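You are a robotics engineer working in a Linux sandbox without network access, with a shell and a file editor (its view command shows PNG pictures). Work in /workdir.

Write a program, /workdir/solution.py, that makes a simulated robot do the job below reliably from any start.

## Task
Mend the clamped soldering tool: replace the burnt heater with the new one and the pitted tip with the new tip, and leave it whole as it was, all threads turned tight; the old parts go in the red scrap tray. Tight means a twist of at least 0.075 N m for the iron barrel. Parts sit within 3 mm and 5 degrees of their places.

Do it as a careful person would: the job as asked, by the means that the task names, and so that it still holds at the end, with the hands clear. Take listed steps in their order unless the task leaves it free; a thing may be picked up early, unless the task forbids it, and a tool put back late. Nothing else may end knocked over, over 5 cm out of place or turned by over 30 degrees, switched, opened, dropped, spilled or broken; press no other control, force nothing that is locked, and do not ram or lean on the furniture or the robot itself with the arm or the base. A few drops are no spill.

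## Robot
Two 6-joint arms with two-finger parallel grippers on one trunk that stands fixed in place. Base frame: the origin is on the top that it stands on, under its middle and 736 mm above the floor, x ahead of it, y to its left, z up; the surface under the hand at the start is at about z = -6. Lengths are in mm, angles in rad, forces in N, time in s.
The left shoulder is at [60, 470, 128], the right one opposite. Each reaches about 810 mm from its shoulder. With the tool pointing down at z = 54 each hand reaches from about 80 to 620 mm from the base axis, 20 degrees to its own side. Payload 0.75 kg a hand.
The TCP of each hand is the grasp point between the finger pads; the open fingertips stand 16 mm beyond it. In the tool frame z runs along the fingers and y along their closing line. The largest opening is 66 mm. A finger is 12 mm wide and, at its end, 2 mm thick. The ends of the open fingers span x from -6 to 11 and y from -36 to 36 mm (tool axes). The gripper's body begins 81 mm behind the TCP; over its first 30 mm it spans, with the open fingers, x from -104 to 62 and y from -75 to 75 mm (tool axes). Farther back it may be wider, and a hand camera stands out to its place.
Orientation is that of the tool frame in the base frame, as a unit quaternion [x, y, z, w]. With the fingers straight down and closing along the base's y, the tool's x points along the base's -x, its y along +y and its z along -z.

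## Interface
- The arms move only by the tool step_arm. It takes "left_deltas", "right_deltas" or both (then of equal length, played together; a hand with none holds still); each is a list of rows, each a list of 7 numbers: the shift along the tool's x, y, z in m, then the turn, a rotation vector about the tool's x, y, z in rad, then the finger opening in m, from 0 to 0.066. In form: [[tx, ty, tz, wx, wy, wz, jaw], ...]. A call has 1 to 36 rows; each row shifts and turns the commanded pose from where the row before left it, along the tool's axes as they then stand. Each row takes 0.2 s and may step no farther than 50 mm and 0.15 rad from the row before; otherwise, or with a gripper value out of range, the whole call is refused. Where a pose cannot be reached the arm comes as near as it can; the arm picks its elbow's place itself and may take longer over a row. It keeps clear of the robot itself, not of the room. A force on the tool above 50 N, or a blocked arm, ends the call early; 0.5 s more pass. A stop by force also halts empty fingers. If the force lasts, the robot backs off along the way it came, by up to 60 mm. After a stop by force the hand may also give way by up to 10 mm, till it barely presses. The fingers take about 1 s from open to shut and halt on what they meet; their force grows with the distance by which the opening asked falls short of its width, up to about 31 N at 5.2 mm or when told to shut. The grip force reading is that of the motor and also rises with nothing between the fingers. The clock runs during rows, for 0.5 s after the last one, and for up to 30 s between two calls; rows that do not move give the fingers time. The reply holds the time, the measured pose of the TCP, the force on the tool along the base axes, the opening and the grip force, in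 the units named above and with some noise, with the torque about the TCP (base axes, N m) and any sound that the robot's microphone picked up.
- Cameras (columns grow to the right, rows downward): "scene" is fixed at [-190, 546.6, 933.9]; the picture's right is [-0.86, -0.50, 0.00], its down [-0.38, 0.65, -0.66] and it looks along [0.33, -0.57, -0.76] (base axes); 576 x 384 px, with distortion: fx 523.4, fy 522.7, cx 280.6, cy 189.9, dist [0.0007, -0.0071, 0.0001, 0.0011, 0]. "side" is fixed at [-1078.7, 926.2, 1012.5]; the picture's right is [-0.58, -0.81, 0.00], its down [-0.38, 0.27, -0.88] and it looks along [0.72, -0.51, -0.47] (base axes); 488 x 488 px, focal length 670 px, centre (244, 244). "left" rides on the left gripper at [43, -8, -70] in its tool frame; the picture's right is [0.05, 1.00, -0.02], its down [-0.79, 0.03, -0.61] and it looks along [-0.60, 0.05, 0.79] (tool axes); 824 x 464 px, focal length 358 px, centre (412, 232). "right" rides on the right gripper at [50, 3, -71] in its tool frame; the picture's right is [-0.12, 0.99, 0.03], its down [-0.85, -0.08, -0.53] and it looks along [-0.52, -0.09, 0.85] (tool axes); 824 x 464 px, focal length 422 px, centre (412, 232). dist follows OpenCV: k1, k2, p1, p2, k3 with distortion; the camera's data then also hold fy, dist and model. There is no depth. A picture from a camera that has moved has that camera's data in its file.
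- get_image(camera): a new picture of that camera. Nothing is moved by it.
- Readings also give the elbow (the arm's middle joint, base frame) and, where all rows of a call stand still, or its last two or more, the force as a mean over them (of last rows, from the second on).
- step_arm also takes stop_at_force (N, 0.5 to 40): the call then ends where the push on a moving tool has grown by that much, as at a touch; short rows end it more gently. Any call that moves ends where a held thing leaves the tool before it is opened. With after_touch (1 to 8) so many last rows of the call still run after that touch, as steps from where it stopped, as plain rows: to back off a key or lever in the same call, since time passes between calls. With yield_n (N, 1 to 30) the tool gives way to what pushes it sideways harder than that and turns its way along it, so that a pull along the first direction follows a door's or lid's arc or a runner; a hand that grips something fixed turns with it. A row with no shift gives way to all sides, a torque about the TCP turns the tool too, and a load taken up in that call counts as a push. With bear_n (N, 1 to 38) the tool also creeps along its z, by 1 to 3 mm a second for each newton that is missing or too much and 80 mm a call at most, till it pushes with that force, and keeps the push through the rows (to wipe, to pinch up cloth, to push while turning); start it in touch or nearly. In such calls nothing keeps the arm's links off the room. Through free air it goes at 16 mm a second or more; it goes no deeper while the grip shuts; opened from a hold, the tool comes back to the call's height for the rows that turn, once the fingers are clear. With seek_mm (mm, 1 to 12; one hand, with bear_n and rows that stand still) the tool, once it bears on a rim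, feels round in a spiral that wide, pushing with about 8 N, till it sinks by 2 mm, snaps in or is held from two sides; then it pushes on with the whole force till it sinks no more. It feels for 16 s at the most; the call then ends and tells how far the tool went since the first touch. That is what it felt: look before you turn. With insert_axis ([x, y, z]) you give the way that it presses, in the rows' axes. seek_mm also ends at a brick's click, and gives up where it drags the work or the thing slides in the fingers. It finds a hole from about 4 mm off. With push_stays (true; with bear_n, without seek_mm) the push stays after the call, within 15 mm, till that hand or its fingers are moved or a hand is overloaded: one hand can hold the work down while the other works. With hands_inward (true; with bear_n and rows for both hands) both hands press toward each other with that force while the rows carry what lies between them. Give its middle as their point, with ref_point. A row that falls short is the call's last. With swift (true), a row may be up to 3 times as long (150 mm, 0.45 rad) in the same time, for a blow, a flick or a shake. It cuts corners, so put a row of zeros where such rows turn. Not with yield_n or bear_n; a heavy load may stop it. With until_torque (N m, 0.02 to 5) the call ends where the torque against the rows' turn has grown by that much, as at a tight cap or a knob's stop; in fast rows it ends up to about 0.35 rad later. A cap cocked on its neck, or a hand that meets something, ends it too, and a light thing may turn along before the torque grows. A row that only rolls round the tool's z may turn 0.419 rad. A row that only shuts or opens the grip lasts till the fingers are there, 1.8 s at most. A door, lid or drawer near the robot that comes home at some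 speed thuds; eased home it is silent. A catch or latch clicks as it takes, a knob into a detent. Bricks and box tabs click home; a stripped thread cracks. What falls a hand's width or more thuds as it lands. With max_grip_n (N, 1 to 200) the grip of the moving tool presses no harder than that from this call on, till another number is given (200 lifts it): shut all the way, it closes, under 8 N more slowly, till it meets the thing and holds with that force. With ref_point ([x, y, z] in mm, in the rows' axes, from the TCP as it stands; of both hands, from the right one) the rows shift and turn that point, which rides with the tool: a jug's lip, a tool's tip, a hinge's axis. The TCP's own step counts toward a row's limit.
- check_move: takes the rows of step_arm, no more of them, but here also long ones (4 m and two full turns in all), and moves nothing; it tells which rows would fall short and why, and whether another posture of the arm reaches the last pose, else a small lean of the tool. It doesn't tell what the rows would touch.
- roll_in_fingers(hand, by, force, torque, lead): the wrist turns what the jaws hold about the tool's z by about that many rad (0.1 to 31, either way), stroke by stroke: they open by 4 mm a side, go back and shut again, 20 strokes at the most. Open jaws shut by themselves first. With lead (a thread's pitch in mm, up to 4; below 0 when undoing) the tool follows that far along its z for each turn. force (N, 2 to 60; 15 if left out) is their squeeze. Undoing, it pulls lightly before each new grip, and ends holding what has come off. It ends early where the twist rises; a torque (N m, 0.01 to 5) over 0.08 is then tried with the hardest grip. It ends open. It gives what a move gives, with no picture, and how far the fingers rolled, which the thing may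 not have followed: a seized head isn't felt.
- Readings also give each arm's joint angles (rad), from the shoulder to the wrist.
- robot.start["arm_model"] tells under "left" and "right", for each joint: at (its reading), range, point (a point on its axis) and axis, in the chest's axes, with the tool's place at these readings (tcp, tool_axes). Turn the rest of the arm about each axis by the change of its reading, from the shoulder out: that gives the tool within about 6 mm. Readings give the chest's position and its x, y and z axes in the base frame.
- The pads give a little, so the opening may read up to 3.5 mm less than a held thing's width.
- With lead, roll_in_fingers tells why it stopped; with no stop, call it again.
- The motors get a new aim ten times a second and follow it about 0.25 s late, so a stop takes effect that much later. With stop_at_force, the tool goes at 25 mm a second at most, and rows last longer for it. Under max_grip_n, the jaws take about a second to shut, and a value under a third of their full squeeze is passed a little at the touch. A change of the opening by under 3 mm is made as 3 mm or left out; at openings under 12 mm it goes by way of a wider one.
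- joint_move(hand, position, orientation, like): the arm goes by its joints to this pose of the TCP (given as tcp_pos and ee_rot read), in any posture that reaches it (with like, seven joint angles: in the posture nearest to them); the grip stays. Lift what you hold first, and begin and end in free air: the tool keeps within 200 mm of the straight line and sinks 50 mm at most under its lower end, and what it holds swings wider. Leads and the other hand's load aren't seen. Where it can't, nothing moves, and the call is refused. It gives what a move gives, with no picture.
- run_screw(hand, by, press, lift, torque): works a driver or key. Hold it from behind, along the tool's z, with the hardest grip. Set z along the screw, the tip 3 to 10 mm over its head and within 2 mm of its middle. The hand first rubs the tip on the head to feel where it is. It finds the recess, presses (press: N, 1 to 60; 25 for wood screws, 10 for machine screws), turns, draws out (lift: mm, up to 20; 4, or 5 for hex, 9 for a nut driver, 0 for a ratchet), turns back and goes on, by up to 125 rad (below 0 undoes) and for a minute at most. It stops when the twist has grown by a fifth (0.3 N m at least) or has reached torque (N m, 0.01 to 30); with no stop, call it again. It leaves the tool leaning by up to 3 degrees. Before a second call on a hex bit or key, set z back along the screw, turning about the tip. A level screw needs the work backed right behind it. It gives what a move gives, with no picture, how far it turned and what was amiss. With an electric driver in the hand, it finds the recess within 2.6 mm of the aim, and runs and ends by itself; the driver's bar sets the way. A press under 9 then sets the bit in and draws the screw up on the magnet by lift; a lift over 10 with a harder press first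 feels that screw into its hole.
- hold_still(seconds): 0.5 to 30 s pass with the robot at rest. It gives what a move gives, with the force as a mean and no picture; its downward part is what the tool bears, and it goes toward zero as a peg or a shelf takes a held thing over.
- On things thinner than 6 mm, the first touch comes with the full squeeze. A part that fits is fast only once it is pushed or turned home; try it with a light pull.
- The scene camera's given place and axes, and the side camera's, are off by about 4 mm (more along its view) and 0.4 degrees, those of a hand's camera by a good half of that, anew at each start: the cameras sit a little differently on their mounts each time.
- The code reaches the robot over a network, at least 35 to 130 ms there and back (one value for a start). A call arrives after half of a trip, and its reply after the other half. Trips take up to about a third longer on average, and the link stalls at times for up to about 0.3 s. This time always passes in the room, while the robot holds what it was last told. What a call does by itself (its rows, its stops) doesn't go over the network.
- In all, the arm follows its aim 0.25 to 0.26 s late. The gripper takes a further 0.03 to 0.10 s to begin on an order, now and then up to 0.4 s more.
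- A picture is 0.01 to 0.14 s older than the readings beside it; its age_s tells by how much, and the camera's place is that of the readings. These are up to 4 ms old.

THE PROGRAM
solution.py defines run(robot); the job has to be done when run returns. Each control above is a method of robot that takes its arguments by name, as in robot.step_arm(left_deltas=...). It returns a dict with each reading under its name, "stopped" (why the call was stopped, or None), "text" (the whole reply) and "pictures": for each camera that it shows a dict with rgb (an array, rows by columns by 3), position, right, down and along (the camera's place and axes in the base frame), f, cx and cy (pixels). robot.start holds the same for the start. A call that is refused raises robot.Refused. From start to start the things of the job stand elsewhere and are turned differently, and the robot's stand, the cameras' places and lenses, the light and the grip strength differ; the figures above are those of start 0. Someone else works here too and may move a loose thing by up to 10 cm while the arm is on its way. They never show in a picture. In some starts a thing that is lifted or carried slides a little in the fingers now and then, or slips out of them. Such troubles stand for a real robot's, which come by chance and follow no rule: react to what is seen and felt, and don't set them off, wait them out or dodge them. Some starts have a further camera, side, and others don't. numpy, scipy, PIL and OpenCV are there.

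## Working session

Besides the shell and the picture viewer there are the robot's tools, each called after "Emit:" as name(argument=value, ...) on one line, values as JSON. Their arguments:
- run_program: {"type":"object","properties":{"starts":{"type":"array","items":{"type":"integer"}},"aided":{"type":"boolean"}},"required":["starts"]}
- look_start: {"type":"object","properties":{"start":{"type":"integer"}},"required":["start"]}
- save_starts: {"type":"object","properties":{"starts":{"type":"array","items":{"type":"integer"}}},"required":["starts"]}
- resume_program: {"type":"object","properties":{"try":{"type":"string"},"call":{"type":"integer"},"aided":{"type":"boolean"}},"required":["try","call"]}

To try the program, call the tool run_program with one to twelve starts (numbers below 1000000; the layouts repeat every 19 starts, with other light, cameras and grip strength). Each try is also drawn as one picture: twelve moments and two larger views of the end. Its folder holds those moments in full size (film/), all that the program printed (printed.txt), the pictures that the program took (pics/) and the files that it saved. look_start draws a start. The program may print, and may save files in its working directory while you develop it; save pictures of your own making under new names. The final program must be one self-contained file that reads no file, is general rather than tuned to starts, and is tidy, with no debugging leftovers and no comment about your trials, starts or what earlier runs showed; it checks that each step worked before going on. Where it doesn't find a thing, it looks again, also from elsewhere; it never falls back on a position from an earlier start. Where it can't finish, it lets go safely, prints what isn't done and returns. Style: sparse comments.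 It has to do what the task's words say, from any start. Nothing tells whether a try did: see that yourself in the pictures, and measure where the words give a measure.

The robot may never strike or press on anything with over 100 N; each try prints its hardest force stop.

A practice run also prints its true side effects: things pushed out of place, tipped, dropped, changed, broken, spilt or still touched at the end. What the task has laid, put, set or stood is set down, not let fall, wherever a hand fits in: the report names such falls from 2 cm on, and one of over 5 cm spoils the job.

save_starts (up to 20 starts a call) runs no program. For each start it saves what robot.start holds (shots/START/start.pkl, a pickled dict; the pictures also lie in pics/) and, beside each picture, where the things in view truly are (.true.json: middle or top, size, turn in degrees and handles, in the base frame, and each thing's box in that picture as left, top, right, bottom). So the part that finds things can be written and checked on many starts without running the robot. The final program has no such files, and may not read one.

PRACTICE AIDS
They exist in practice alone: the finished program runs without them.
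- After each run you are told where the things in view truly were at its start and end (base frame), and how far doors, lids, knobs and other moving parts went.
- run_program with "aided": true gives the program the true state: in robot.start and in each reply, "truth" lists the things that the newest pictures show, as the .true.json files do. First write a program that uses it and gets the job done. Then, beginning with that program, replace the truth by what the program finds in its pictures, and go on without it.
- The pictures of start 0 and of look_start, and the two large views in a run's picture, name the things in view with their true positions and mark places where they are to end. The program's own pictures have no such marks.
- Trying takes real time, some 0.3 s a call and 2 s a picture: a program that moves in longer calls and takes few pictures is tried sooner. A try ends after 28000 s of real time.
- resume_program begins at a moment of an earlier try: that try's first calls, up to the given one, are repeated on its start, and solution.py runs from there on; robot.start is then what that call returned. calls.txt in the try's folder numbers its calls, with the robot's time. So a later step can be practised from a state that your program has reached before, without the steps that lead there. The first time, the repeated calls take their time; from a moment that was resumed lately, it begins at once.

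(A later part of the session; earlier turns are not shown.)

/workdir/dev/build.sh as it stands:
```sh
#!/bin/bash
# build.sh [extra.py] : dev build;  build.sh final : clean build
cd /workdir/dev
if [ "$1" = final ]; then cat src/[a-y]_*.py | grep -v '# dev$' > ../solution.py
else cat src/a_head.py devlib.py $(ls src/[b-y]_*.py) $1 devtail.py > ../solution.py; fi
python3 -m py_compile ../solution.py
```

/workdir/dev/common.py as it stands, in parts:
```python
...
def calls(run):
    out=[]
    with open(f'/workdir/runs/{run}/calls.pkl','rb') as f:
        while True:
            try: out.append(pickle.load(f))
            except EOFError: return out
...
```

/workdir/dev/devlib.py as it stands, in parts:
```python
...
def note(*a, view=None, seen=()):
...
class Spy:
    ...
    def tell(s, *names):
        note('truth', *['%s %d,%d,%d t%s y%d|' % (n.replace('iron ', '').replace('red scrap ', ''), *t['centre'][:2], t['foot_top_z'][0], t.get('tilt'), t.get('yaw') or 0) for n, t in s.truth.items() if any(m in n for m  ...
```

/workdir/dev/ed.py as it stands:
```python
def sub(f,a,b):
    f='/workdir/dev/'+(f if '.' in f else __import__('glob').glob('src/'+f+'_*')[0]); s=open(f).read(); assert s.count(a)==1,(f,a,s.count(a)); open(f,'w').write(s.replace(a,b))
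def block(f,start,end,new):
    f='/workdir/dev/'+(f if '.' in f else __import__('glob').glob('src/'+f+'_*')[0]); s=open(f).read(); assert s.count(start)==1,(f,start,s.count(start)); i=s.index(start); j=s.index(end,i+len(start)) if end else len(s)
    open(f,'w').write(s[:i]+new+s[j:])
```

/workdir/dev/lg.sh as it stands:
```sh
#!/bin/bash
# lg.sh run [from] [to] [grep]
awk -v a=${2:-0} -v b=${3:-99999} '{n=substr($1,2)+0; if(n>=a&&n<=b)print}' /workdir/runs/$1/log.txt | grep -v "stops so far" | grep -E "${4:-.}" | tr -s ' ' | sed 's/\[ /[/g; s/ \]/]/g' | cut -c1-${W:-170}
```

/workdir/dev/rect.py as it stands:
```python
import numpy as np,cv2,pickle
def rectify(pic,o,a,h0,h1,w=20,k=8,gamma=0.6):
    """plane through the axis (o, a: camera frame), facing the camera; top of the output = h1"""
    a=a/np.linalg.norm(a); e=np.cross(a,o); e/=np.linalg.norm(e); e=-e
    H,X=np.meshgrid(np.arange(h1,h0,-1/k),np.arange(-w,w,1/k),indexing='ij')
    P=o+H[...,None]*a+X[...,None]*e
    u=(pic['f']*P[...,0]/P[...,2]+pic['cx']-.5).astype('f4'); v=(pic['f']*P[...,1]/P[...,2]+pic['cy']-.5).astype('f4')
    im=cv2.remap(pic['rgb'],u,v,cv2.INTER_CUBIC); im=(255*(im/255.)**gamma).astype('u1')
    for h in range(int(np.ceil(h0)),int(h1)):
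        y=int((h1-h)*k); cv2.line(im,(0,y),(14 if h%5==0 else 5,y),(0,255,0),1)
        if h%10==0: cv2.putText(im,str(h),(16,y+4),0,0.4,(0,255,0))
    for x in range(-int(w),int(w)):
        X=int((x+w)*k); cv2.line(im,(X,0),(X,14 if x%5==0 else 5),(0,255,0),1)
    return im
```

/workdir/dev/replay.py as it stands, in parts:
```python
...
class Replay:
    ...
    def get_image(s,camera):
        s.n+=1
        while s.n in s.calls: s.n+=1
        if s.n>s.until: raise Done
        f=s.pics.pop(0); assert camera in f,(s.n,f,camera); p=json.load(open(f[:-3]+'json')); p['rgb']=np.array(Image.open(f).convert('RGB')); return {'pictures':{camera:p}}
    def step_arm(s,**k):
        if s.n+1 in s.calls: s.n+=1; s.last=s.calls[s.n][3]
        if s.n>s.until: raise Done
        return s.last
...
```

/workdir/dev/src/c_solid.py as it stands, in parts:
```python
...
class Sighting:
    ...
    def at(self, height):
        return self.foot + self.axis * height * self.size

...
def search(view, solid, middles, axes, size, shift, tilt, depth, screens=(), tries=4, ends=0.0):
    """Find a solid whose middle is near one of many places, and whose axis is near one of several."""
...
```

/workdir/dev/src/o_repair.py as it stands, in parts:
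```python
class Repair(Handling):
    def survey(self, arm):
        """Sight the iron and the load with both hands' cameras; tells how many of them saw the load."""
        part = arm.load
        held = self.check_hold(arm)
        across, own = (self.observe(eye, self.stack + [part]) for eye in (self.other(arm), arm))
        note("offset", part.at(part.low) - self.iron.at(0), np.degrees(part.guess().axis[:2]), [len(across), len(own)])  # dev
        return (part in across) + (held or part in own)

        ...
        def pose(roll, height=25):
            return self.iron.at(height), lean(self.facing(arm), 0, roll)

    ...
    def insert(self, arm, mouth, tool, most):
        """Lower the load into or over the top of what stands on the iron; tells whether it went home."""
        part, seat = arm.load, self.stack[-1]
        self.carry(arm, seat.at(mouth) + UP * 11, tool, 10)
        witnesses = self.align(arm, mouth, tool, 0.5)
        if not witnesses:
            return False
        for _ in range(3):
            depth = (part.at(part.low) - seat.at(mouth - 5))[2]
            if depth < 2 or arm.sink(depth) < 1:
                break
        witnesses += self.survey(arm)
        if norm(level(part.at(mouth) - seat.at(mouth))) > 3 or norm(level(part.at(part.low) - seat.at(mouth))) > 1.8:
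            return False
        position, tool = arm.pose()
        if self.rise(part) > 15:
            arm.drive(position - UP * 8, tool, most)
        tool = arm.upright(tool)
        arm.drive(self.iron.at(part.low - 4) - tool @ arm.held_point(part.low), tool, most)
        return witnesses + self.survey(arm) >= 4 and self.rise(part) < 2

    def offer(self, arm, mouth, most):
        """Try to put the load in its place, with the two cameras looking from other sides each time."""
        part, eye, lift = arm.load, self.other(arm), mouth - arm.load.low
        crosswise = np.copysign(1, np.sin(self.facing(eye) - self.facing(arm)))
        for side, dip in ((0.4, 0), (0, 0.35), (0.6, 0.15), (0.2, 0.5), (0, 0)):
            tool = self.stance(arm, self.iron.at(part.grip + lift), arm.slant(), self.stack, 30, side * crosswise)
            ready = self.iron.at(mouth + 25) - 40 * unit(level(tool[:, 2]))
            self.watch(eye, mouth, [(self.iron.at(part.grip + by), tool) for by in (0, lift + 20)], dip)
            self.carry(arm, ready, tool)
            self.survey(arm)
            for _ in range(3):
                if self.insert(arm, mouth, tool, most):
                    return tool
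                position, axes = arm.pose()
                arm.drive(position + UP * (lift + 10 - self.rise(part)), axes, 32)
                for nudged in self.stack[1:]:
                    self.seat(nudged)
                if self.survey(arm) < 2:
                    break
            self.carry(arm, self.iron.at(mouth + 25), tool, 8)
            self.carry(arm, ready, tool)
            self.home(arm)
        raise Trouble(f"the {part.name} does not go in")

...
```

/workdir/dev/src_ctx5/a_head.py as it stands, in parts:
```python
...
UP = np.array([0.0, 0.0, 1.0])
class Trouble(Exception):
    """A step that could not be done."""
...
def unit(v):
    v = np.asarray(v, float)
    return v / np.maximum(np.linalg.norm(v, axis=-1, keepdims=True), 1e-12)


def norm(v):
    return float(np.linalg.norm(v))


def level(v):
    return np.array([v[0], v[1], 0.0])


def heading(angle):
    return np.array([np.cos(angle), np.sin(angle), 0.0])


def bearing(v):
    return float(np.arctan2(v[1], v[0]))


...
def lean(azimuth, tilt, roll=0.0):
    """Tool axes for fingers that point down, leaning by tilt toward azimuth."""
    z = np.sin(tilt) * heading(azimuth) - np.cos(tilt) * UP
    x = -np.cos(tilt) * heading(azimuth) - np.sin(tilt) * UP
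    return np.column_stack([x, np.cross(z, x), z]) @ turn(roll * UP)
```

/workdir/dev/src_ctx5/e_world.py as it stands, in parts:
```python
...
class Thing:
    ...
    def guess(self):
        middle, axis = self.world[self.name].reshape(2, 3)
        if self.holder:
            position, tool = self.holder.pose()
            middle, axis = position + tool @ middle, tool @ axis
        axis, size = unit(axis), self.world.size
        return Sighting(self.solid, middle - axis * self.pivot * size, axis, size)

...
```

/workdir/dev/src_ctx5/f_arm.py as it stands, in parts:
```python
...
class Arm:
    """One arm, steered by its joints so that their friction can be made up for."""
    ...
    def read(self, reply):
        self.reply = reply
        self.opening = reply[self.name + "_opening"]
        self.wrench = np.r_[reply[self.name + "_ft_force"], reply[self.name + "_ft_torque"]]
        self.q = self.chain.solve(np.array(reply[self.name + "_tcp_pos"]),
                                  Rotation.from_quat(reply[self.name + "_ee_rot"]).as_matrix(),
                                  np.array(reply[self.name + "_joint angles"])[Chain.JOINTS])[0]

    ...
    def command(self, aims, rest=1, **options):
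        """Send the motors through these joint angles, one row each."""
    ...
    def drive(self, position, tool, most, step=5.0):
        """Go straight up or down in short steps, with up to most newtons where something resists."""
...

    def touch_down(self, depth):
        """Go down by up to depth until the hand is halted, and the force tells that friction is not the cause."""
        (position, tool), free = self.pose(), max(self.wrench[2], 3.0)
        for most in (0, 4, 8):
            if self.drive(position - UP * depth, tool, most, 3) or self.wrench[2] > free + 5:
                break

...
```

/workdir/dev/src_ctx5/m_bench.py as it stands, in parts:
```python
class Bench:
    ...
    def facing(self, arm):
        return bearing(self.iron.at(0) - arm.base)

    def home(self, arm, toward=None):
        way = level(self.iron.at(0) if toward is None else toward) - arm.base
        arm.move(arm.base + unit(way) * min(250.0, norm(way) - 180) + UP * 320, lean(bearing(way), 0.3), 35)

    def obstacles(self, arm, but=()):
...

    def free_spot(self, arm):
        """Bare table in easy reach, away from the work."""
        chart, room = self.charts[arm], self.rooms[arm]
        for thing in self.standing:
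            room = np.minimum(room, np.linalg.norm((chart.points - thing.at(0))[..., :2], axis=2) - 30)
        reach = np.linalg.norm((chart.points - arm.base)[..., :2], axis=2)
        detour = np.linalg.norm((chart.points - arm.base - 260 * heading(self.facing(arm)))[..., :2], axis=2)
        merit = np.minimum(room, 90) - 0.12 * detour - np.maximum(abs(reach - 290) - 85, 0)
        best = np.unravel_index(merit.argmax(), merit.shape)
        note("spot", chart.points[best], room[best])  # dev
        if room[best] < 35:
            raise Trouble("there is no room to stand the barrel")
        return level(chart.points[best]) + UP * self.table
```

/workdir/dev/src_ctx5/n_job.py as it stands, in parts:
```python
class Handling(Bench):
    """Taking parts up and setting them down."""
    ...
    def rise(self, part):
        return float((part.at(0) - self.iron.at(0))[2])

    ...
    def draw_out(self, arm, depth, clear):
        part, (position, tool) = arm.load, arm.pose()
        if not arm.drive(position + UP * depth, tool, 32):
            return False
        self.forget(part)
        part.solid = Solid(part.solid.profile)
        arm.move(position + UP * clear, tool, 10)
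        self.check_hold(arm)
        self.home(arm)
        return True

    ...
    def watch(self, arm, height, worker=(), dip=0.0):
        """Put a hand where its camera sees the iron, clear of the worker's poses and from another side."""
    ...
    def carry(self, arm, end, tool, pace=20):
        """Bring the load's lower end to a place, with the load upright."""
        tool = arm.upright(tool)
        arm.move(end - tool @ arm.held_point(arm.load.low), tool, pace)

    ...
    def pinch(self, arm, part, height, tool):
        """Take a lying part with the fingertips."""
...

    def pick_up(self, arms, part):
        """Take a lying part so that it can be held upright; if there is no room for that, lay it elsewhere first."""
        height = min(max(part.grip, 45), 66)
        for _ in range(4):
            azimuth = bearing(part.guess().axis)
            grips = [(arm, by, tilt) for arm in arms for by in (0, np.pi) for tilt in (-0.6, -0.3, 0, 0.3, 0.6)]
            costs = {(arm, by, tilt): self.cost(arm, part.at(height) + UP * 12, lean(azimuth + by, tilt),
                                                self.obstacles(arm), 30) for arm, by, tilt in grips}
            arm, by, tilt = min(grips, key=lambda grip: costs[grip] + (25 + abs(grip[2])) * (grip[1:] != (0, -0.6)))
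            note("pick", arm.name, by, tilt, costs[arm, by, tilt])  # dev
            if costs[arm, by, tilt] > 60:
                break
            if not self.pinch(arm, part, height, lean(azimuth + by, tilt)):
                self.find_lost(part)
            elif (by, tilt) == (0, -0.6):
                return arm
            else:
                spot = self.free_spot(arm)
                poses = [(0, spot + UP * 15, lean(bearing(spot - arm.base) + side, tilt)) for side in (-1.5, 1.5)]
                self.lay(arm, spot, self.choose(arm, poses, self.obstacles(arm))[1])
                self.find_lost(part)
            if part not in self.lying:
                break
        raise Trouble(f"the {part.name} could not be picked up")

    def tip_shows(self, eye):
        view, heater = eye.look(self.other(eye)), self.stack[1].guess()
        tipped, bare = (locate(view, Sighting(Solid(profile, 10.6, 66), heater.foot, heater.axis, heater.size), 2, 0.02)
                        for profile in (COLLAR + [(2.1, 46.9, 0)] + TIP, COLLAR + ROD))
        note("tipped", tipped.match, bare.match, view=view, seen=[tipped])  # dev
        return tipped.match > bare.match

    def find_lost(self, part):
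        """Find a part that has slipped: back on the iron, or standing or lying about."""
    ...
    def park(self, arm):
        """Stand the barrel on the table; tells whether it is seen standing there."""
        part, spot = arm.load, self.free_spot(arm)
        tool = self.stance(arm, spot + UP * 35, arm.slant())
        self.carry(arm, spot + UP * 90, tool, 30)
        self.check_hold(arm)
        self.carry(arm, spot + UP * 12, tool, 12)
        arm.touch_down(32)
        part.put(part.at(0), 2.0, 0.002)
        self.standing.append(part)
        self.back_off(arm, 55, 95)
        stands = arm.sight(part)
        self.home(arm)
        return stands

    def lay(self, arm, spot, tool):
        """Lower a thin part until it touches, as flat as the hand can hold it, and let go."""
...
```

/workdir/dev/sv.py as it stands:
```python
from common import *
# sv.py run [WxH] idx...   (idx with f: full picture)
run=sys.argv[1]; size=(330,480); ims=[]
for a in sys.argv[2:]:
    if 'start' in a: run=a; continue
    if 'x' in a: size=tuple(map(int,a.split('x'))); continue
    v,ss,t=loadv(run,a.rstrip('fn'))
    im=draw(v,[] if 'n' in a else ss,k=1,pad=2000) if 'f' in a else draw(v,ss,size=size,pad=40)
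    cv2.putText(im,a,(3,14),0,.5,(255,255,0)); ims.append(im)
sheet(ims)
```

```bash
cd /workdir/dev && python3 sv.py 035_start97 250x400 207 214 213 218 222 224 || rm m0.png
```

```text
(no output)
```

View /workdir/dev/m0.png

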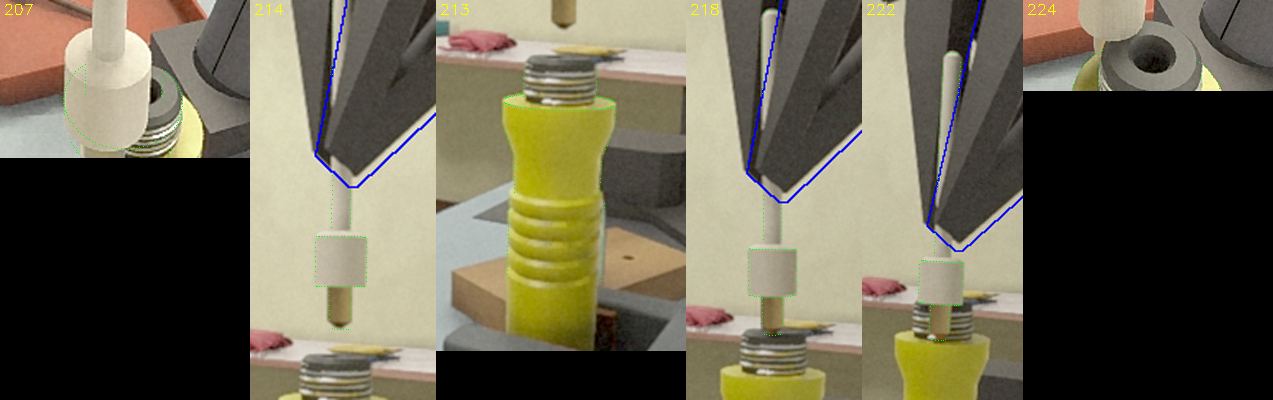

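```bash
cd /workdir/dev && cat > ins.py <<'E'
import re,glob,sys,numpy as np
which=sys.argv[1]
a,b={'h':('scrapping the burnt','fitting the new heater'),'t':('fitting the new heater','fitting the new tip')}[which]
for p in sys.argv[2:]:
  for r in sorted(glob.glob(f'../runs/{p}_*')):
    L=open(r+'/log.txt').read().split('\n')
    i=[k for k,l in enumerate(L) if 'STEP '+a in l]; j=[k for k,l in enumerate(L) if 'STEP '+b in l] or [len(L)]
    if not i: continue
    out=[]; st=0; f=0
    for l in L[i[0]:j[0]]:
        if ' sink ' in l: st=1; f=0
        if ' drive ' in l and st==2: f=max(f,float(l.split()[3]))
        if ' offset ' in l and st:
            x=np.array(re.search(r'\[(.*?)\]',l).group(1).split(),float)
            out.append(('| %.1f,%.1f,%.1f'%tuple(x)) if st==1 else '>%dN %.1f,%.1f,%.1f'%(f,*x)); st=(st+1)%3
    print(r.split('start')[1],*out)
E
python3 ins.py h 033 034 035
```

```text
78 | -0.5,-0.9,8.0 >16N -0.0,-0.5,0.6
79 | -0.2,-0.5,7.2 >12N 0.1,-0.2,0.7
80 | 0.1,0.0,8.5 >16N -0.1,-0.0,0.6
81 | 0.1,0.2,8.3 >20N -0.0,-0.2,1.1
82 | 0.5,-0.7,8.2 >12N 0.1,-0.1,0.6
83 | 0.6,-1.3,7.8 >24N 2.0,-5.2,9.3 | -0.0,-1.6,7.5 >16N 0.3,-2.0,-0.8
84 | -0.9,0.3,9.7 >16N -0.0,0.0,1.1
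85 | 0.4,0.3,6.7 >0N 0.0,-0.3,1.5
86 | 1.3,-1.1,7.8 >16N 0.1,-0.3,0.6
87 | -0.5,0.7,7.7 >8N -0.0,-0.0,0.8
88 | -0.2,0.1,6.8 >8N 0.1,0.5,0.3
89 | -0.5,-1.6,9.1 >12N -0.0,-0.3,1.0
77 | 1.2,-0.2,8.9 >28N 0.2,-0.3,0.5
78 | -0.5,-0.5,8.0 >12N -0.1,-0.1,0.7
83 | 0.2,-0.6,7.5 >8N 0.3,-0.5,1.2
84 | 1.4,-0.2,8.7 >20N 0.1,-0.1,0.8
85 | -0.1,0.4,7.2 >4N 0.2,-0.3,0.4
89 | 0.4,-1.1,8.2 >16N 0.1,-0.3,0.6
103 | 0.2,-0.8,9.1 >20N 0.5,-0.6,0.5
104 | 0.8,0.2,7.7 >12N 0.2,-0.3,0.5
90 | 1.8,-0.3,8.6 >0N 2.9,0.4,21.2 | 0.3,0.1,8.4 >20N -0.1,-0.0,0.8
91 | 0.3,-0.9,8.0 >24N 0.0,-0.1,0.8
92 | 0.6,-0.7,8.3 >4N -0.1,0.1,1.9
93 | 0.1,0.1,7.2 >12N -0.0,-0.1,0.8
94 | 1.7,-0.0,7.8 >16N 0.3,-0.3,0.4
95 | 1.0,-0.0,8.6 >12N 0.1,-0.1,1.1
96 | 0.2,0.9,8.5 >8N 0.1,-0.1,0.9
97 | 0.2,-1.6,9.7 >24N 3.5,-9.8,0.6
98 | 0.7,0.4,7.9 >12N -0.0,-0.0,0.7
99 | -1.2,-1.3,9.3 >0N -2.4,-1.4,20.8 | 0.3,-0.6,8.8 >16N 0.0,-0.1,0.8
```

```bash
cd /workdir/dev && python3 sv.py 035_start97 207f 215f && python3 -c "
from PIL import Image
i=Image.open('m0.png'); i.resize((i.width*2//3,i.height*2//3)).save('m0.png')" || rm m0.png
```

```text
(no output)
```

View /workdir/dev/m0.png

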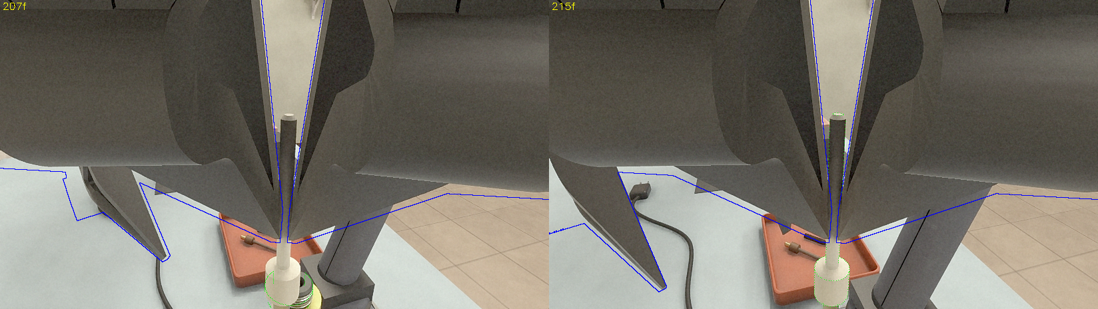

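```bash
cd /workdir/dev && python3 - <<'E'
from ed import *
sub('o','''        witnesses += self.survey(arm)
        if norm(level(part.at(mouth) - seat.at(mouth))) > 3 or norm(level(part.at(part.low) - seat.at(mouth))) > 1.8:
''','''        witnesses += self.survey(arm)
        if beside(mouth) > 3 or beside(part.low) > 1.8:
''')
sub('o','''        part, seat = arm.load, self.stack[-1]
        self.carry(arm, seat.at(mouth) + UP * 11''','''        def beside(height):
            return norm(level(part.at(height) - seat.at(mouth)))

        part, seat = arm.load, self.stack[-1]
        self.carry(arm, seat.at(mouth) + UP * 11''')
sub('o','>= 4 and self.rise(part) < 2','>= 4 and self.rise(part) < 2 and beside(mouth) < 3.5')
block('o','''            ready = self.iron.at(mouth + 25) - 40''','''        raise Trouble(f"the {part.name} does not go in")''','''            aside = np.copysign(22, self.iron.at(0) @ tool[:, 1]) * tool[:, 1]
            ready = self.iron.at(mouth + 13) - 35 * unit(level(tool[:, 2])) + aside
            self.watch(eye, mouth, [(self.iron.at(part.grip + by), tool) for by in (0, lift + 20)], dip)
            for _ in range(3):
                self.carry(arm, ready, tool)
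                self.survey(arm)
                if self.insert(arm, mouth, tool, most):
                    return tool
                position, axes = arm.pose()
                arm.drive(position + UP * (lift + 10 - self.rise(part)), axes, 32)
                for nudged in self.stack[1:]:
                    self.seat(nudged)
                witnesses = self.survey(arm)
                self.carry(arm, self.iron.at(mouth + 20), tool, 8)
                if witnesses < 2:
                    break
            self.carry(arm, ready, tool)
            self.home(arm)
''')
E
sed -n '/def offer/,/def fit/p' src/o_repair.py | tail -8; cat ed.py; W=170 ./lg.sh 035_start104 0 9999 ">>|swung"; W=170 ./lg.sh 035_start94 0 9999 ">>|scrapped"
```

```text
                self.carry(arm, self.iron.at(mouth + 20), tool, 8)
                if witnesses < 2:
                    break
            self.carry(arm, ready, tool)
            self.home(arm)
        raise Trouble(f"the {part.name} does not go in")

    def fit(self, part, mouth, most):
def sub(f,a,b):
    f='/workdir/dev/'+(f if '.' in f else __import__('glob').glob('src/'+f+'_*')[0]); s=open(f).read(); assert s.count(a)==1,(f,a,s.count(a)); open(f,'w').write(s.replace(a,b))
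def block(f,start,end,new):
    f='/workdir/dev/'+(f if '.' in f else __import__('glob').glob('src/'+f+'_*')[0]); s=open(f).read(); assert s.count(start)==1,(f,start,s.count(start)); i=s.index(start); j=s.index(end,i+len(start)) if end else len(s)
    open(f,'w').write(s[:i]+new+s[j:])
#242 337s >> step_arm stopped in row 3 (right hand): the arm was blocked; the commanded pose is now the measured one ['stopped in row 3 (right hand): the arm was blocked;
#243 339s >> step_arm stopped in row 4 (right hand): the arm was blocked; the commanded pose is now the measured one ['stopped in row 4 (right hand): the arm was blocked;
#263 365s >> step_arm None ['heard: pop'] 
#344 482s >> step_arm None ['heard: snap'] 
#429 589s swung 0.581 [-0.62 -0.01 -0.78] [v229]
#582 810s >> step_arm stopped in row 3 (left hand): the torque grew by the amount asked; the commanded pose is now the measured one ['stopped in row 3 (left hand): the to
#205 285s >> step_arm None ["right hand out of reach, approached as far as the arm can: row 7 (row 7: the arm would meet the robot's body; short by 17.0 mm and 0.07 rad)"
#206 286s >> step_arm None ["right hand out of reach, approached as far as the arm can: row 1 (row 1: the arm would meet the robot's body; short by 18.0 mm and 0.087 rad)
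#230 329s scrapped True [-17.54 -13.08 -5.69] 0.927 
#264 372s >> step_arm None ['heard: pop'] 
#268 381s >> step_arm None ["right hand out of reach, approached as far as the arm can: row 7 (row 7: the arm would meet the robot's body; short by 16.0 mm and 0.07 rad)"
#269 382s >> step_arm None ["right hand out of reach, approached as far as the arm can: row 1 (row 1: the arm would meet the robot's body; short by 18.0 mm and 0.07 rad)"
#294 424s scrapped True [5.33 13. -7.39] 0.902 
#354 504s >> step_arm None ['heard: snap'] 
#560 784s >> step_arm stopped in row 3 (left hand): the torque grew by the amount asked; the commanded pose is now the measured one ['stopped in row 3 (left hand): the to
```

```bash
cd /workdir/dev && W=200 ./lg.sh 035_start104 234 250 "choose|STEP|>>|sight"; cat cl.py | head -20; python3 cl.py 035_start104 238 246 | cut -c1-230; grep -l "was blocked" ../runs/0[23]*/log.txt
```

```text
#242 337s >> step_arm stopped in row 3 (right hand): the arm was blocked; the commanded pose is now the measured one ['stopped in row 3 (right hand): the arm was blocked; the commanded pose is now the
#243 339s >> step_arm stopped in row 4 (right hand): the arm was blocked; the commanded pose is now the measured one ['stopped in row 4 (right hand): the arm was blocked; the commanded pose is now the
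#246 344s choose right 0.0 0.001 [119.41 42.34 160.8] [-0.22 0.75 -0.62] 
#248 345s sight right burnt heater 0.72 190 [0.47 -0.93 1.58] [1.13 0.6] [4.34 5.34 2.84] 0.912 [v114]
#248 345s sight right iron 0.7 35 [-0.24 0.09 -1.06] [0.29 -0.03] [0.61 2.43 2.01] 0.913 [v115]
#250 347s sight right burnt heater 0.66 187 [-0.12 0.6 -0.37] [0.61 0.4] [1.74 2.23 2.03] 0.913 [v116]
#250 347s sight right iron 0.71 69 [0.19 -1.41 1.] [0.5 -0.22] [0.4 1.01 1.29] 0.913 [v117]
from common import *
for d in calls(sys.argv[1]):
    if int(sys.argv[2])<=d[0]<=int(sys.argv[3]):
        o=d[3]; k=list(d[2])[0]; n=k[:-7]; print(d[0],n[0],len(d[2][k]),*o[n+'_tcp_pos'],'op',o[n+'_opening'],'q6 %.2f'%o[n+'_joint angles'][6],'F',*o[n+'_ft_force'],o.get('heard') or '',(o['stopped'] or '')[30:60])
238 r 3 117.9 38.4 166.9 op 2.5 q6 -1.24 F 3.7 5.7 -14.8  
239 r 3 118.0 38.4 166.9 op 2.5 q6 -1.24 F 1.1 7.4 -17.8  
240 r 3 118.0 38.4 166.9 op 2.5 q6 -1.24 F 2.7 5.0 -20.5  
241 r 3 118.1 38.5 167.1 op 2.5 q6 -1.25 F 2.8 0.5 -21.9  
242 r 3 117.9 38.9 167.3 op 2.5 q6 -1.23 F -0.5 -5.3 3.7   the arm was blocked; the comm
243 r 4 117.9 39.4 167.7 op 2.5 q6 -1.22 F -0.7 -4.6 4.1   the arm was blocked; the comm
244 r 2 117.9 39.4 167.7 op 2.5 q6 -1.22 F -1.3 -2.0 -0.3  
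245 r 2 117.7 39.8 168.2 op 39.4 q6 -1.23 F 0.1 1.9 1.0  
246 r 7 136.6 -13.9 207.8 op 39.4 q6 -1.17 F 1.9 7.5 0.3  
../runs/021_start50/log.txt
../runs/035_start104/log.txt
```

```bash
cd /workdir/dev && W=150 ./lg.sh 035_start104 232 266 "drive|seize|pop"; python3 - <<'E'
import glob,re
o=[]
for r in sorted(glob.glob('../runs/02[5-8]_*')+glob.glob('../runs/03[3-5]_*')):
    L=open(r+'/log.txt').read().split('\n')
    k=[i for i,l in enumerate(L) if 'heard: pop' in l]
    if k:
        l=[x for x in L[k[0]:k[0]+3] if ' drive ' in x]; p=[x for x in L[k[0]-2:k[0]] if ' drive ' in x]
        if l: o.append('%s:%d(%s)'%(r.split('start')[1],float(l[0].split()[3]), re.findall(r'\[(.*?)\]',p[-1])[1].split()[2] if p else ''))
print(*o)
E
```

```text
#234 327s seize burnt heater 2.5 
#235 328s drive 0.0 0.197 [-0.08 0.12 -10.8] [-3.2 4.2 -14.9 0.56 -0.08 -0.21] 2.5 
#236 330s drive 4.0 -0.004 [0.04 -0.04 -10.81] [-1.7 5.7 -9.5 0.07 -0.15 -0.16] 2.5 
#237 331s drive 8.0 0.08 [0.23 0.05 -10.73] [1.5 1.7 -10.7 -0.09 -0.07 -0.16] 2.5 
#238 332s drive 12.0 -0.038 [0.24 0.04 -10.76] [3.7 5.7 -14.8 -0.32 0.15 0.14] 2.5 
#239 333s drive 16.0 0.015 [0.34 0.04 -10.75] [1.1 7.4 -17.8 -0.27 -0.14 -0.03] 2.5 
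#240 335s drive 20.0 0.0 [0.34 0.04 -10.75] [2.7 5. -20.5 -0.34 -0.13 0.08] 2.5 
#241 336s drive 24.0 0.222 [0.45 0.16 -10.53] [2.8 0.5 -21.9 -0.46 -0.26 -0.04] 2.5 
#242 337s drive 28.0 0.207 [0.26 0.56 -10.32] [-0.5 -5.3 3.7 -0.21 -0.13 -0.1] 2.5 
#243 339s drive 32.0 0.338 [0.27 1.04 -9.98] [-0.7 -4.6 4.1 -0.16 -0.13 -0.16] 2.5 
#256 356s seize burnt heater 2.5 
#257 358s drive 0.0 0.075 [0.14 -0.47 -10.92] [-0.8 4.6 -11.1 0.49 -0.09 -0.23] 2.5 
#258 359s drive 4.0 0.657 [0.14 -0.36 -10.27] [-0.8 1.5 -13.8 0.06 -0.22 -0.14] 2.5 
#259 360s drive 8.0 0.012 [0.36 -0.44 -10.26] [0.9 5.8 -11.7 -0.2 -0.09 0.02] 2.5 
#260 361s drive 12.0 0.038 [0.57 -0.33 -10.22] [0.8 1.9 -18.5 -0.22 -0.26 -0.05] 2.5 
#261 362s drive 16.0 0.238 [0.44 -0.17 -9.98] [1.8 -0.9 -19.3 -0.36 -0.24 -0.04] 2.5 
#262 364s drive 20.0 0.686 [0.36 0.33 -9.29] [3. 9.3 -21. -0.34 -0.03 0.19] 2.5 
#263 365s >> step_arm None ['heard: pop'] 
#263 365s drive 24.0 65.334 [0.13 1.67 56.04] [0.2 0.9 -3.6 -0.19 0.07 0.21] 2.5 
65:12(-12.1) 52:16(-21.4) 60:28(-20.4) 65:12(-12.3) 66:20(-27.2) 67:32(-23.9) 69:28(-20.6) 70:16(-23.1) 71:16(-22.2) 72:12(-16.3) 73:8(-4.) 74:20(-20.6) 75:24(-21.6) 78:24(-23.2) 79:20(-23.1) 80:24(-23.5) 81:20(-22.9) 82:16(-13.8) 83:12(-14.7) 84:24(-23.8) 85:8(-6.1) 86:28(-23.3) 87:12(-14.3) 88:12(-10.7) 89:12(-16.2) 77:28(-25.2) 78:20(-13.3) 83:16(-18.6) 84:24(-24.8) 85:8(-8.4) 89:16(-18.) 103:24(-19.9) 104:24(-21.) 90:16(-22.2) 91:16(-19.8) 92:8(-11.8) 93:0(-18.2) 94:16(-19.7) 95:16(-17.4) 96:12(-15.8) 97:24(-20.7) 98:24(-21.1) 99:8(-13.3)
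```

```bash
cd /workdir && sed -n 233,236p runs/035_start104/calls.txt; cat > solution.py <<'E'
import numpy as np
from scipy.spatial.transform import Rotation
def run(robot):
    o=robot.start
    def show(t,o): print(t,o['time_s'],o['right_tcp_pos'],o['right_ft_force'],o['right_opening'],o.get('heard'),(o['stopped'] or '')[:70],[l[:150] for l in o['text'].split('\n') if not l.startswith(('left','right_','chest','time_s','taken','right joints','every','stop'))])
    up=Rotation.from_quat(o['right_ee_rot']).as_matrix()[2]
    for n in (10,14,18,22,26):
        try:
            o=robot.step_arm(right_deltas=[[0]*7]*10,bear_n=n,insert_axis=up.tolist()); show(n,o)
        except robot.Refused as e:
            print('refused',e); break
        if o.get('heard') or o['right_tcp_pos'][2]<160: break
E
```

```text
233 325.4 s step_arm
234 327.0 s step_arm
235 328.4 s step_arm
236 329.6 s step_arm
```

Emit:
resume_program(try="035_start104", call=234)

```text
start 104: the program ran to its end; ended at 335 s after 3 calls; force stops 0; side effects: burnt heater is still touched; picture: runs/036_start104/film.png
truly, at the start (base frame, mm): new tip middle [4.0, 135.0, 34.0], turned 149.0 degrees; new heater middle [13.0, 173.0, 36.0], turned -103.0 degrees; iron barrel middle [121.0, 41.0, 166.0], turned -94.0 degrees; red scrap tray top [56.0, -175.0, -3.0], turned -94.0 degrees; soldering iron leaflet middle [380.0, 206.0, 125.0], turned -101.0 degrees; unplugged cord middle [192.0, -170.0, -3.0]; red scrap tray middle [56.0, -175.0, 4.0], turned -94.0 degrees; spares block middle [-1.0, 148.0, 8.0], turned -103.0 degrees; loose mains plug middle [306.0, -386.0, 0.0], turned -51.0 degrees
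truly, at the end (base frame, mm): new tip middle [4.0, 135.0, 34.0], turned 149.0 degrees; new heater middle [13.0, 173.0, 36.0], turned -103.0 degrees; iron barrel middle [144.0, 223.0, 29.0], turned -49.0 degrees; burnt heater middle [122.0, 43.0, 208.0], turned -94.0 degrees; pitted tip middle [41.0, -164.0, 0.0], turned -20.0 degrees; red scrap tray top [56.0, -174.0, -3.0], turned -94.0 degrees; spares block middle [-1.0, 148.0, 8.0], turned -103.0 degrees; unplugged cord middle [192.0, -170.0, -3.0]; red scrap tray middle [56.0, -174.0, 4.0], turned -94.0 degrees; soldering iron leaflet middle [380.0, 206.0, 125.0], turned -101.0 degrees
10 329.6 [118.1, 38.2, 167.0] [-2.5, 6.1, -14.2] 2.5 None  []
14 332.2 [118.7, 37.3, 168.8] [-0.3, 3.9, -18.3] 2.5 None  []
18 334.8 [119.4, 40.2, 212.6] [-0.1, -0.2, -4.8] 2.5 pop  ['heard: pop']
```

```bash
cd /workdir && cat > solution.py <<'E'
import numpy as np
from scipy.spatial.transform import Rotation
def run(robot):
    o=robot.start
    def show(t,o): print(t,o['time_s'],o['right_tcp_pos'],o['right_ee_rot'],o['right_ft_force'],o['right_opening'],o.get('heard'),[l[:150] for l in o['text'].split('\n') if not l.startswith(('left','right_','chest','time_s','taken','right joints','every','stops'))])
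    up=Rotation.from_quat(o['right_ee_rot']).as_matrix()[2]
    show('start',o)
    o=robot.step_arm(right_deltas=[[0]*7]*10,bear_n=10,insert_axis=up.tolist()); show(10,o)
    o=robot.step_arm(right_deltas=[[0]*7]*4); show('rest',o)
    o=robot.step_arm(right_deltas=[[0]*7]*10,bear_n=24,insert_axis=up.tolist()); show(24,o)
    o=robot.step_arm(right_deltas=[[0]*7]*4); show('rest',o)
    p=np.array(o['right_tcp_pos'])+(0,0,10); q=o['right_ee_rot']
    o=robot.joint_move(hand='right',position=p.tolist(),orientation=list(q),like=list(o['right_joint angles'])); show('jm',o)
    o=robot.step_arm(right_deltas=[[0]*7]*4); show('rest',o)
    for s in (1,-1):
        o=robot.step_arm(right_deltas=[[*(up*.01*s),0,0,0,0]]*4+[[0]*7]); show(s*40,o)
    print(robot.check_move(right_deltas=[[0]*7])['text'][:400])
E
```

```text
(no output)
```

Emit:
resume_program(try="035_start104", call=234)

```text
start 104: the program ran to its end; ended at 341 s after 9 calls; force stops 0; side effects: burnt heater is still touched; picture: runs/037_start104/film.png
truly, at the start (base frame, mm): new tip middle [4.0, 135.0, 34.0], turned 149.0 degrees; new heater middle [13.0, 173.0, 36.0], turned -103.0 degrees; iron barrel middle [121.0, 41.0, 166.0], turned -94.0 degrees; red scrap tray top [56.0, -175.0, -3.0], turned -94.0 degrees; soldering iron leaflet middle [380.0, 206.0, 125.0], turned -101.0 degrees; unplugged cord middle [192.0, -170.0, -3.0]; red scrap tray middle [56.0, -175.0, 4.0], turned -94.0 degrees; spares block middle [-1.0, 148.0, 8.0], turned -103.0 degrees; loose mains plug middle [306.0, -386.0, 0.0], turned -51.0 degrees
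truly, at the end (base frame, mm): new tip middle [4.0, 135.0, 34.0], turned 149.0 degrees; new heater middle [13.0, 173.0, 36.0], turned -103.0 degrees; iron barrel middle [144.0, 223.0, 29.0], turned -49.0 degrees; burnt heater middle [121.0, 41.0, 206.0], turned -93.0 degrees; pitted tip middle [41.0, -164.0, 0.0], turned -20.0 degrees; red scrap tray top [56.0, -174.0, -3.0], turned -94.0 degrees; spares block middle [-1.0, 148.0, 8.0], turned -103.0 degrees; unplugged cord middle [192.0, -170.0, -3.0]; red scrap tray middle [56.0, -174.0, 4.0], turned -94.0 degrees; soldering iron leaflet middle [380.0, 206.0, 125.0], turned -101.0 degrees
start 327.0 [117.7, 38.4, 166.4] [0.729, -0.533, -0.337, -0.267] [-0.5, -3.4, 0.3] 2.5 None []
10 329.6 [118.1, 38.2, 167.0] [0.732, -0.536, -0.331, -0.26] [-2.5, 6.1, -14.2] 2.5 None []
rest 331.0 [118.1, 38.2, 167.0] [0.732, -0.536, -0.33, -0.26] [-0.8, 3.9, -12.3] 2.5 None []
24 333.6 [119.3, 40.5, 221.6] [0.729, -0.54, -0.333, -0.257] [0.2, -0.7, -4.7] 2.5 pop ['heard: pop']
rest 335.0 [119.2, 40.5, 221.6] [0.729, -0.54, -0.333, -0.257] [0.9, -0.8, -5.6] 2.5 None []
jm 335.9 [119.1, 38.6, 221.9] [0.73, -0.544, -0.329, -0.25] [-2.4, -6.1, -2.8] 2.5 None []
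rest 337.3 [119.1, 38.6, 221.9] [0.731, -0.543, -0.329, -0.249] [-2.1, -7.5, -3.2] 2.5 None []
40 338.9 [120.3, 42.0, 252.7] [0.733, -0.546, -0.326, -0.242] [-2.0, -3.1, -4.9] 2.5 None []
-40 340.5 [118.9, 39.8, 226.4] [0.732, -0.541, -0.33, -0.251] [0.5, 2.2, 3.0] 2.5 None []
every row is in reach
```

```bash
cd /workdir/dev && python3 - <<'E'
import glob,re
o=[]
for r in sorted(glob.glob('../runs/02[5-8]_*')+glob.glob('../runs/03[3-5]_*')):
    L=open(r+'/log.txt').read().split('\n')
    k=[i for i,l in enumerate(L) if 'heard: pop' in l]
    if k:
        l=[x for x in L[k[0]:k[0]+3] if ' drive ' in x]; s=[x for x in L[k[0]:k[0]+9] if ' sight ' in x]
        o.append('%s:%d/%s'%(r.split('start')[1],float(l[0].split()[3]), re.findall(r'\[(.*?)\]',s[0])[0].split()[2]))
print(*o)
E
python3 - <<'E'
import sys; sys.path.insert(0,'/workdir/dev')
from common import *
for r in ('035_start104','035_start98','035_start97','035_start92','028_start67'):
    print(r,sorted({round(d[3]['right_grip_force']) for d in calls(r) if 2<d[3]['right_opening']<3.5}), sorted({round(d[3]['right_grip_force']) for d in calls(r) if 4<d[3]['right_opening']<28}))
E
```

```text
65:12/-0.06 52:16/-0.47 60:28/-0.9 65:12/-0.25 66:20/-0.58 67:32/-0.28 69:28/0.29 70:16/-0.18 71:16/-0.09 72:12/0.19 73:8/-0.6 74:20/-1.15 75:24/-1. 78:24/-1.47 79:20/-1.15 80:24/-0.33 81:20/-0.55 82:16/-0.66 83:12/-0.05 84:24/-0.28 85:8/-0.73 86:28/-0.15 87:12/-0.59 88:12/-0.52 89:12/-0.72 77:28/-0.99 78:20/-0.73 83:16/-0.12 84:24/-0.63 85:8/-0.06 89:16/-0.39 103:24/0.28 104:24/-0.66 90:16/-0.23 91:16/-0.69 92:8/-0.06 93:0/-1.08 94:16/-0.01 95:16/-0.61 96:12/-0.27 97:24/-0.06 98:24/-0.82 99:8/-0.3
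035_start104 [32, 33, 34] [0, 32, 33]
035_start98 [32, 33, 34] [0, 32, 33, 34]
035_start97 [32, 33] [0, 32, 33, 34]
035_start92 [32, 33, 34] [0, 15, 16, 17, 32, 33, 34]
028_start67 [32, 33, 34] [0, 32, 33]
```

```bash
cd /workdir && cat > solution.py <<'E'
import numpy as np
from scipy.spatial.transform import Rotation
def run(robot):
    o=robot.start
    def show(t,o):
        T=[x['centre'][2] for x in robot.get_image(camera='right').get('truth') or [] if x['name']=='burnt heater' and 'centre' in x]
        print(t,o['time_s'],o['right_tcp_pos'][2],o['right_ft_force'],o['right_opening'],o['right_grip_force'],o.get('heard'),T,(o['stopped'] or '')[:60])
    up=Rotation.from_quat(o['right_ee_rot']).as_matrix()[2]
    show('start',o)
    for i in range(9):
        o=robot.step_arm(right_deltas=[[0]*7]*2,bear_n=24,insert_axis=up.tolist()); show(24,o)
        if o.get('heard'): break
    o=robot.step_arm(right_deltas=[[0]*7]*4); show('rest',o)
    for s in (1,-1):
        o=robot.step_arm(right_deltas=[[*(up*.01*s),0,0,0,0]]*4+[[0]*7]); show(s*40,o)
E
```

```text
(no output)
```

Emit:
resume_program(try="035_start104", call=234, aided=true)

```text
start 104: the program ran to its end; ended at 337 s after 15 calls; force stops 0; side effects: burnt heater is still touched; picture: runs/038_start104/film.png
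truly, at the start (base frame, mm): new tip middle [4.0, 135.0, 34.0], turned 149.0 degrees; new heater middle [13.0, 173.0, 36.0], turned -103.0 degrees; iron barrel middle [121.0, 41.0, 166.0], turned -94.0 degrees; red scrap tray top [56.0, -175.0, -3.0], turned -94.0 degrees; soldering iron leaflet middle [380.0, 206.0, 125.0], turned -101.0 degrees; unplugged cord middle [192.0, -170.0, -3.0]; red scrap tray middle [56.0, -175.0, 4.0], turned -94.0 degrees; spares block middle [-1.0, 148.0, 8.0], turned -103.0 degrees; loose mains plug middle [306.0, -386.0, 0.0], turned -51.0 degrees
truly, at the end (base frame, mm): new tip middle [4.0, 135.0, 34.0], turned 149.0 degrees; new heater middle [13.0, 173.0, 36.0], turned -103.0 degrees; iron barrel middle [144.0, 223.0, 29.0], turned -49.0 degrees; burnt heater middle [121.0, 43.0, 215.0], turned -93.0 degrees; pitted tip middle [41.0, -164.0, 0.0], turned -20.0 degrees; red scrap tray top [56.0, -174.0, -3.0], turned -94.0 degrees; spares block middle [-1.0, 148.0, 8.0], turned -103.0 degrees; unplugged cord middle [192.0, -170.0, -3.0]; red scrap tray middle [56.0, -174.0, 4.0], turned -94.0 degrees; soldering iron leaflet middle [380.0, 206.0, 125.0], turned -101.0 degrees
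start 327.0 166.4 [-0.5, -3.4, 0.3] 2.5 32.9 None [164.0] 
24 328.1 166.7 [-1.9, -2.2, -6.8] 2.5 33.3 None [164.0] 
24 329.2 167.9 [-1.6, 1.8, -12.9] 2.5 33.2 None [164.0] 
24 330.4 172.8 [0.4, -0.3, -10.8] 2.5 33.2 None [169.0] 
24 331.5 197.9 [-0.4, -0.5, -4.1] 2.5 33.0 pop [194.0] 
rest 333.1 198.1 [0.1, 0.8, -4.6] 2.5 33.2 None [194.0] 
40 335.0 237.2 [-0.8, -0.3, -5.6] 2.5 33.3 None [233.0] 
-40 336.7 218.7 [1.5, 2.9, 2.8] 2.5 32.9 None [215.0]
```

```bash
cd /workdir/dev && python3 - <<'E'
from ed import *
sub('f','''    def touch_down(self, depth):''','''    def tug(self, height):
        """Pull up to a height under the robot's own force control; tells whether the hand got there."""
        for force in range(16, 34, 2):
            if self.pose()[0][2] < height:
                self.command([], rest=2, bear_n=force, insert_axis=self.pose()[1][2].tolist())
        # The commanded pose has crept by an unknown way, so it is set anew.
        position, tool = self.aim = self.chain.pose(self.q + self.slack)
        self.read(self.robot.joint_move(hand=self.name, position=position.tolist(),
                                        orientation=Rotation.from_matrix(tool).as_quat().tolist(),
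                                        like=list(self.reply[self.name + "_joint angles"])))
        return self.pose()[0][2] > height - 2

    def touch_down(self, depth):''')
sub('n','''        if not arm.drive(position + UP * depth, tool, 32):''','''        if not (arm.drive(position + UP * depth, tool, 28) or arm.tug(position[2] + depth)):''')
block('m','''    def free_spot(self, arm):''',None,'''    def free_spots(self, arm):
        """Places of bare table, the best first: in easy reach and with room round them."""
        points, room = self.charts[arm].points, self.rooms[arm]

        def away(place):
            return np.linalg.norm((points - place)[..., :2], axis=2)

        for thing in self.standing:
            room = np.minimum(room, away(thing.at(0)) - 30)
        merit = np.minimum(room, 90) - 0.12 * away(arm.base + 260 * heading(self.facing(arm)))
        merit, spots = merit - np.maximum(abs(away(arm.base) - 290) - 85, 0) - 1000 * (room < 35), []
        while merit.max() > -200 and len(spots) < 12:
            best = np.unravel_index(merit.argmax(), merit.shape)
            spots.append(level(points[best]) + UP * self.table)
            spots[1:] or note("spot", points[best], room[best])  # dev
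            merit[away(points[best]) < 50] = -1000
        if not spots:
            raise Trouble("there is no bare place on the table")
        return spots


''')
sub('n','part, spot = arm.load, self.free_spot(arm)','part, spot = arm.load, self.free_spots(arm)[0]')
sub('n','''                    spot = self.free_spot(arm)
''','''                    spot = self.free_spots(arm)[0]
''')
block('n','''    def pick_up(self, arms, part):''','''    def tip_shows''','''    def pick_up(self, arms, part):
        """Take a lying part so that it can be held upright; if there is no room for that, lay it elsewhere first."""
        def cost(arm, place, azimuth, by, tilt):
            return self.cost(arm, place + UP * 12, lean(azimuth + by, tilt), self.obstacles(arm), 30)

        height, wanted = min(max(part.grip, 45), 66), (0, -0.6)
        for _ in range(4):
            costs = {(arm, grip): cost(arm, part.at(height), bearing(part.guess().axis), *grip)
                     for arm in arms for grip in itertools.product((0, np.pi), (-0.6, -0.3, 0, 0.3, 0.6))}
            arm, grip = min(costs, key=lambda way: costs[way] + (25 + abs(way[1][1])) * (way[1] != wanted))
            note("pick", arm.name, grip, costs[arm, grip])  # dev
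            if costs[arm, grip] > 60:
                break
            if self.pinch(arm, part, height, lean(bearing(part.guess().axis) + grip[0], grip[1])):
                if grip == wanted:
                    return arm
                spot, azimuth = min(itertools.product(self.free_spots(arm), np.arange(12) * np.pi / 6),
                                    key=lambda way: round(cost(arm, *way, *grip) + cost(arm, *way, *wanted)))
                self.lay(arm, spot, lean(azimuth + grip[0], grip[1]))
            self.find_lost(part)
            if part not in self.lying:
                break
        raise Trouble(f"the {part.name} could not be picked up")

''')
E
grep -n "free_spot\b" src/*; cat h1.py
```

```text
_DROP = {'barrel': 20, 'new tip': 35, 'new heater': 25}
def _drop(self, arm):
    note('HACKDROP', arm.load.name); _DROP.pop(arm.load.name)
    for jaw in (arm.opening + 8, 0):
        self.robot.step_arm(**{arm.name + '_deltas': [[0.0] * 6 + [jaw / 1000]] * 3})
    arm.grip(0)
_do = Handling.draw_out
def _d(self, arm, depth, clear):
    if arm.load.name in _DROP:
        p, t = arm.pose(); arm.drive(p + UP * depth, t, 32); arm.move(p + UP * _DROP[arm.load.name] + t[:, 1] * 6, t @ turn([0, .35, 0]), 10); _drop(self, arm)
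    return _do(self, arm, depth, clear)
Handling.draw_out = _d
_fl = Handling.find_lost
def _f(self, part):
    try: _fl(self, part); note('FOUND', part.name, part.at(part.pivot), part in self.lying)
    finally: self.robot.tell(part.name)
Handling.find_lost = _f
```

```bash
cd /workdir/dev && cat > h4.py <<'E'


_DROP = {'new heater': 1}
_dr = Arm.drive
def _drive(self, position, tool, most, step=5.0):
    return _dr(self, position, tool, 0 if self.load and self.load.name == 'burnt heater' and most == 28 else most, step)
Arm.drive = _drive
_ins = Repair.insert
def _i(self, arm, mouth, tool, most):
    if arm.load.name in _DROP:
        note('HACKDROP', arm.load.name); _DROP.pop(arm.load.name)
        for jaw in (arm.opening + 8, 0):
            self.robot.step_arm(**{arm.name + '_deltas': [[0.0] * 6 + [jaw / 1000]] * 3})
        arm.grip(0)
    return _ins(self, arm, mouth, tool, most)
Repair.insert = _i
_fl = Handling.find_lost
def _f(self, part):
    try: _fl(self, part); note('FOUND', part.name, part.at(part.pivot), part in self.lying)
    finally: self.robot.tell(part.name)
Handling.find_lost = _f
E
./build.sh h4.py && echo ok
```

```text
ok
```

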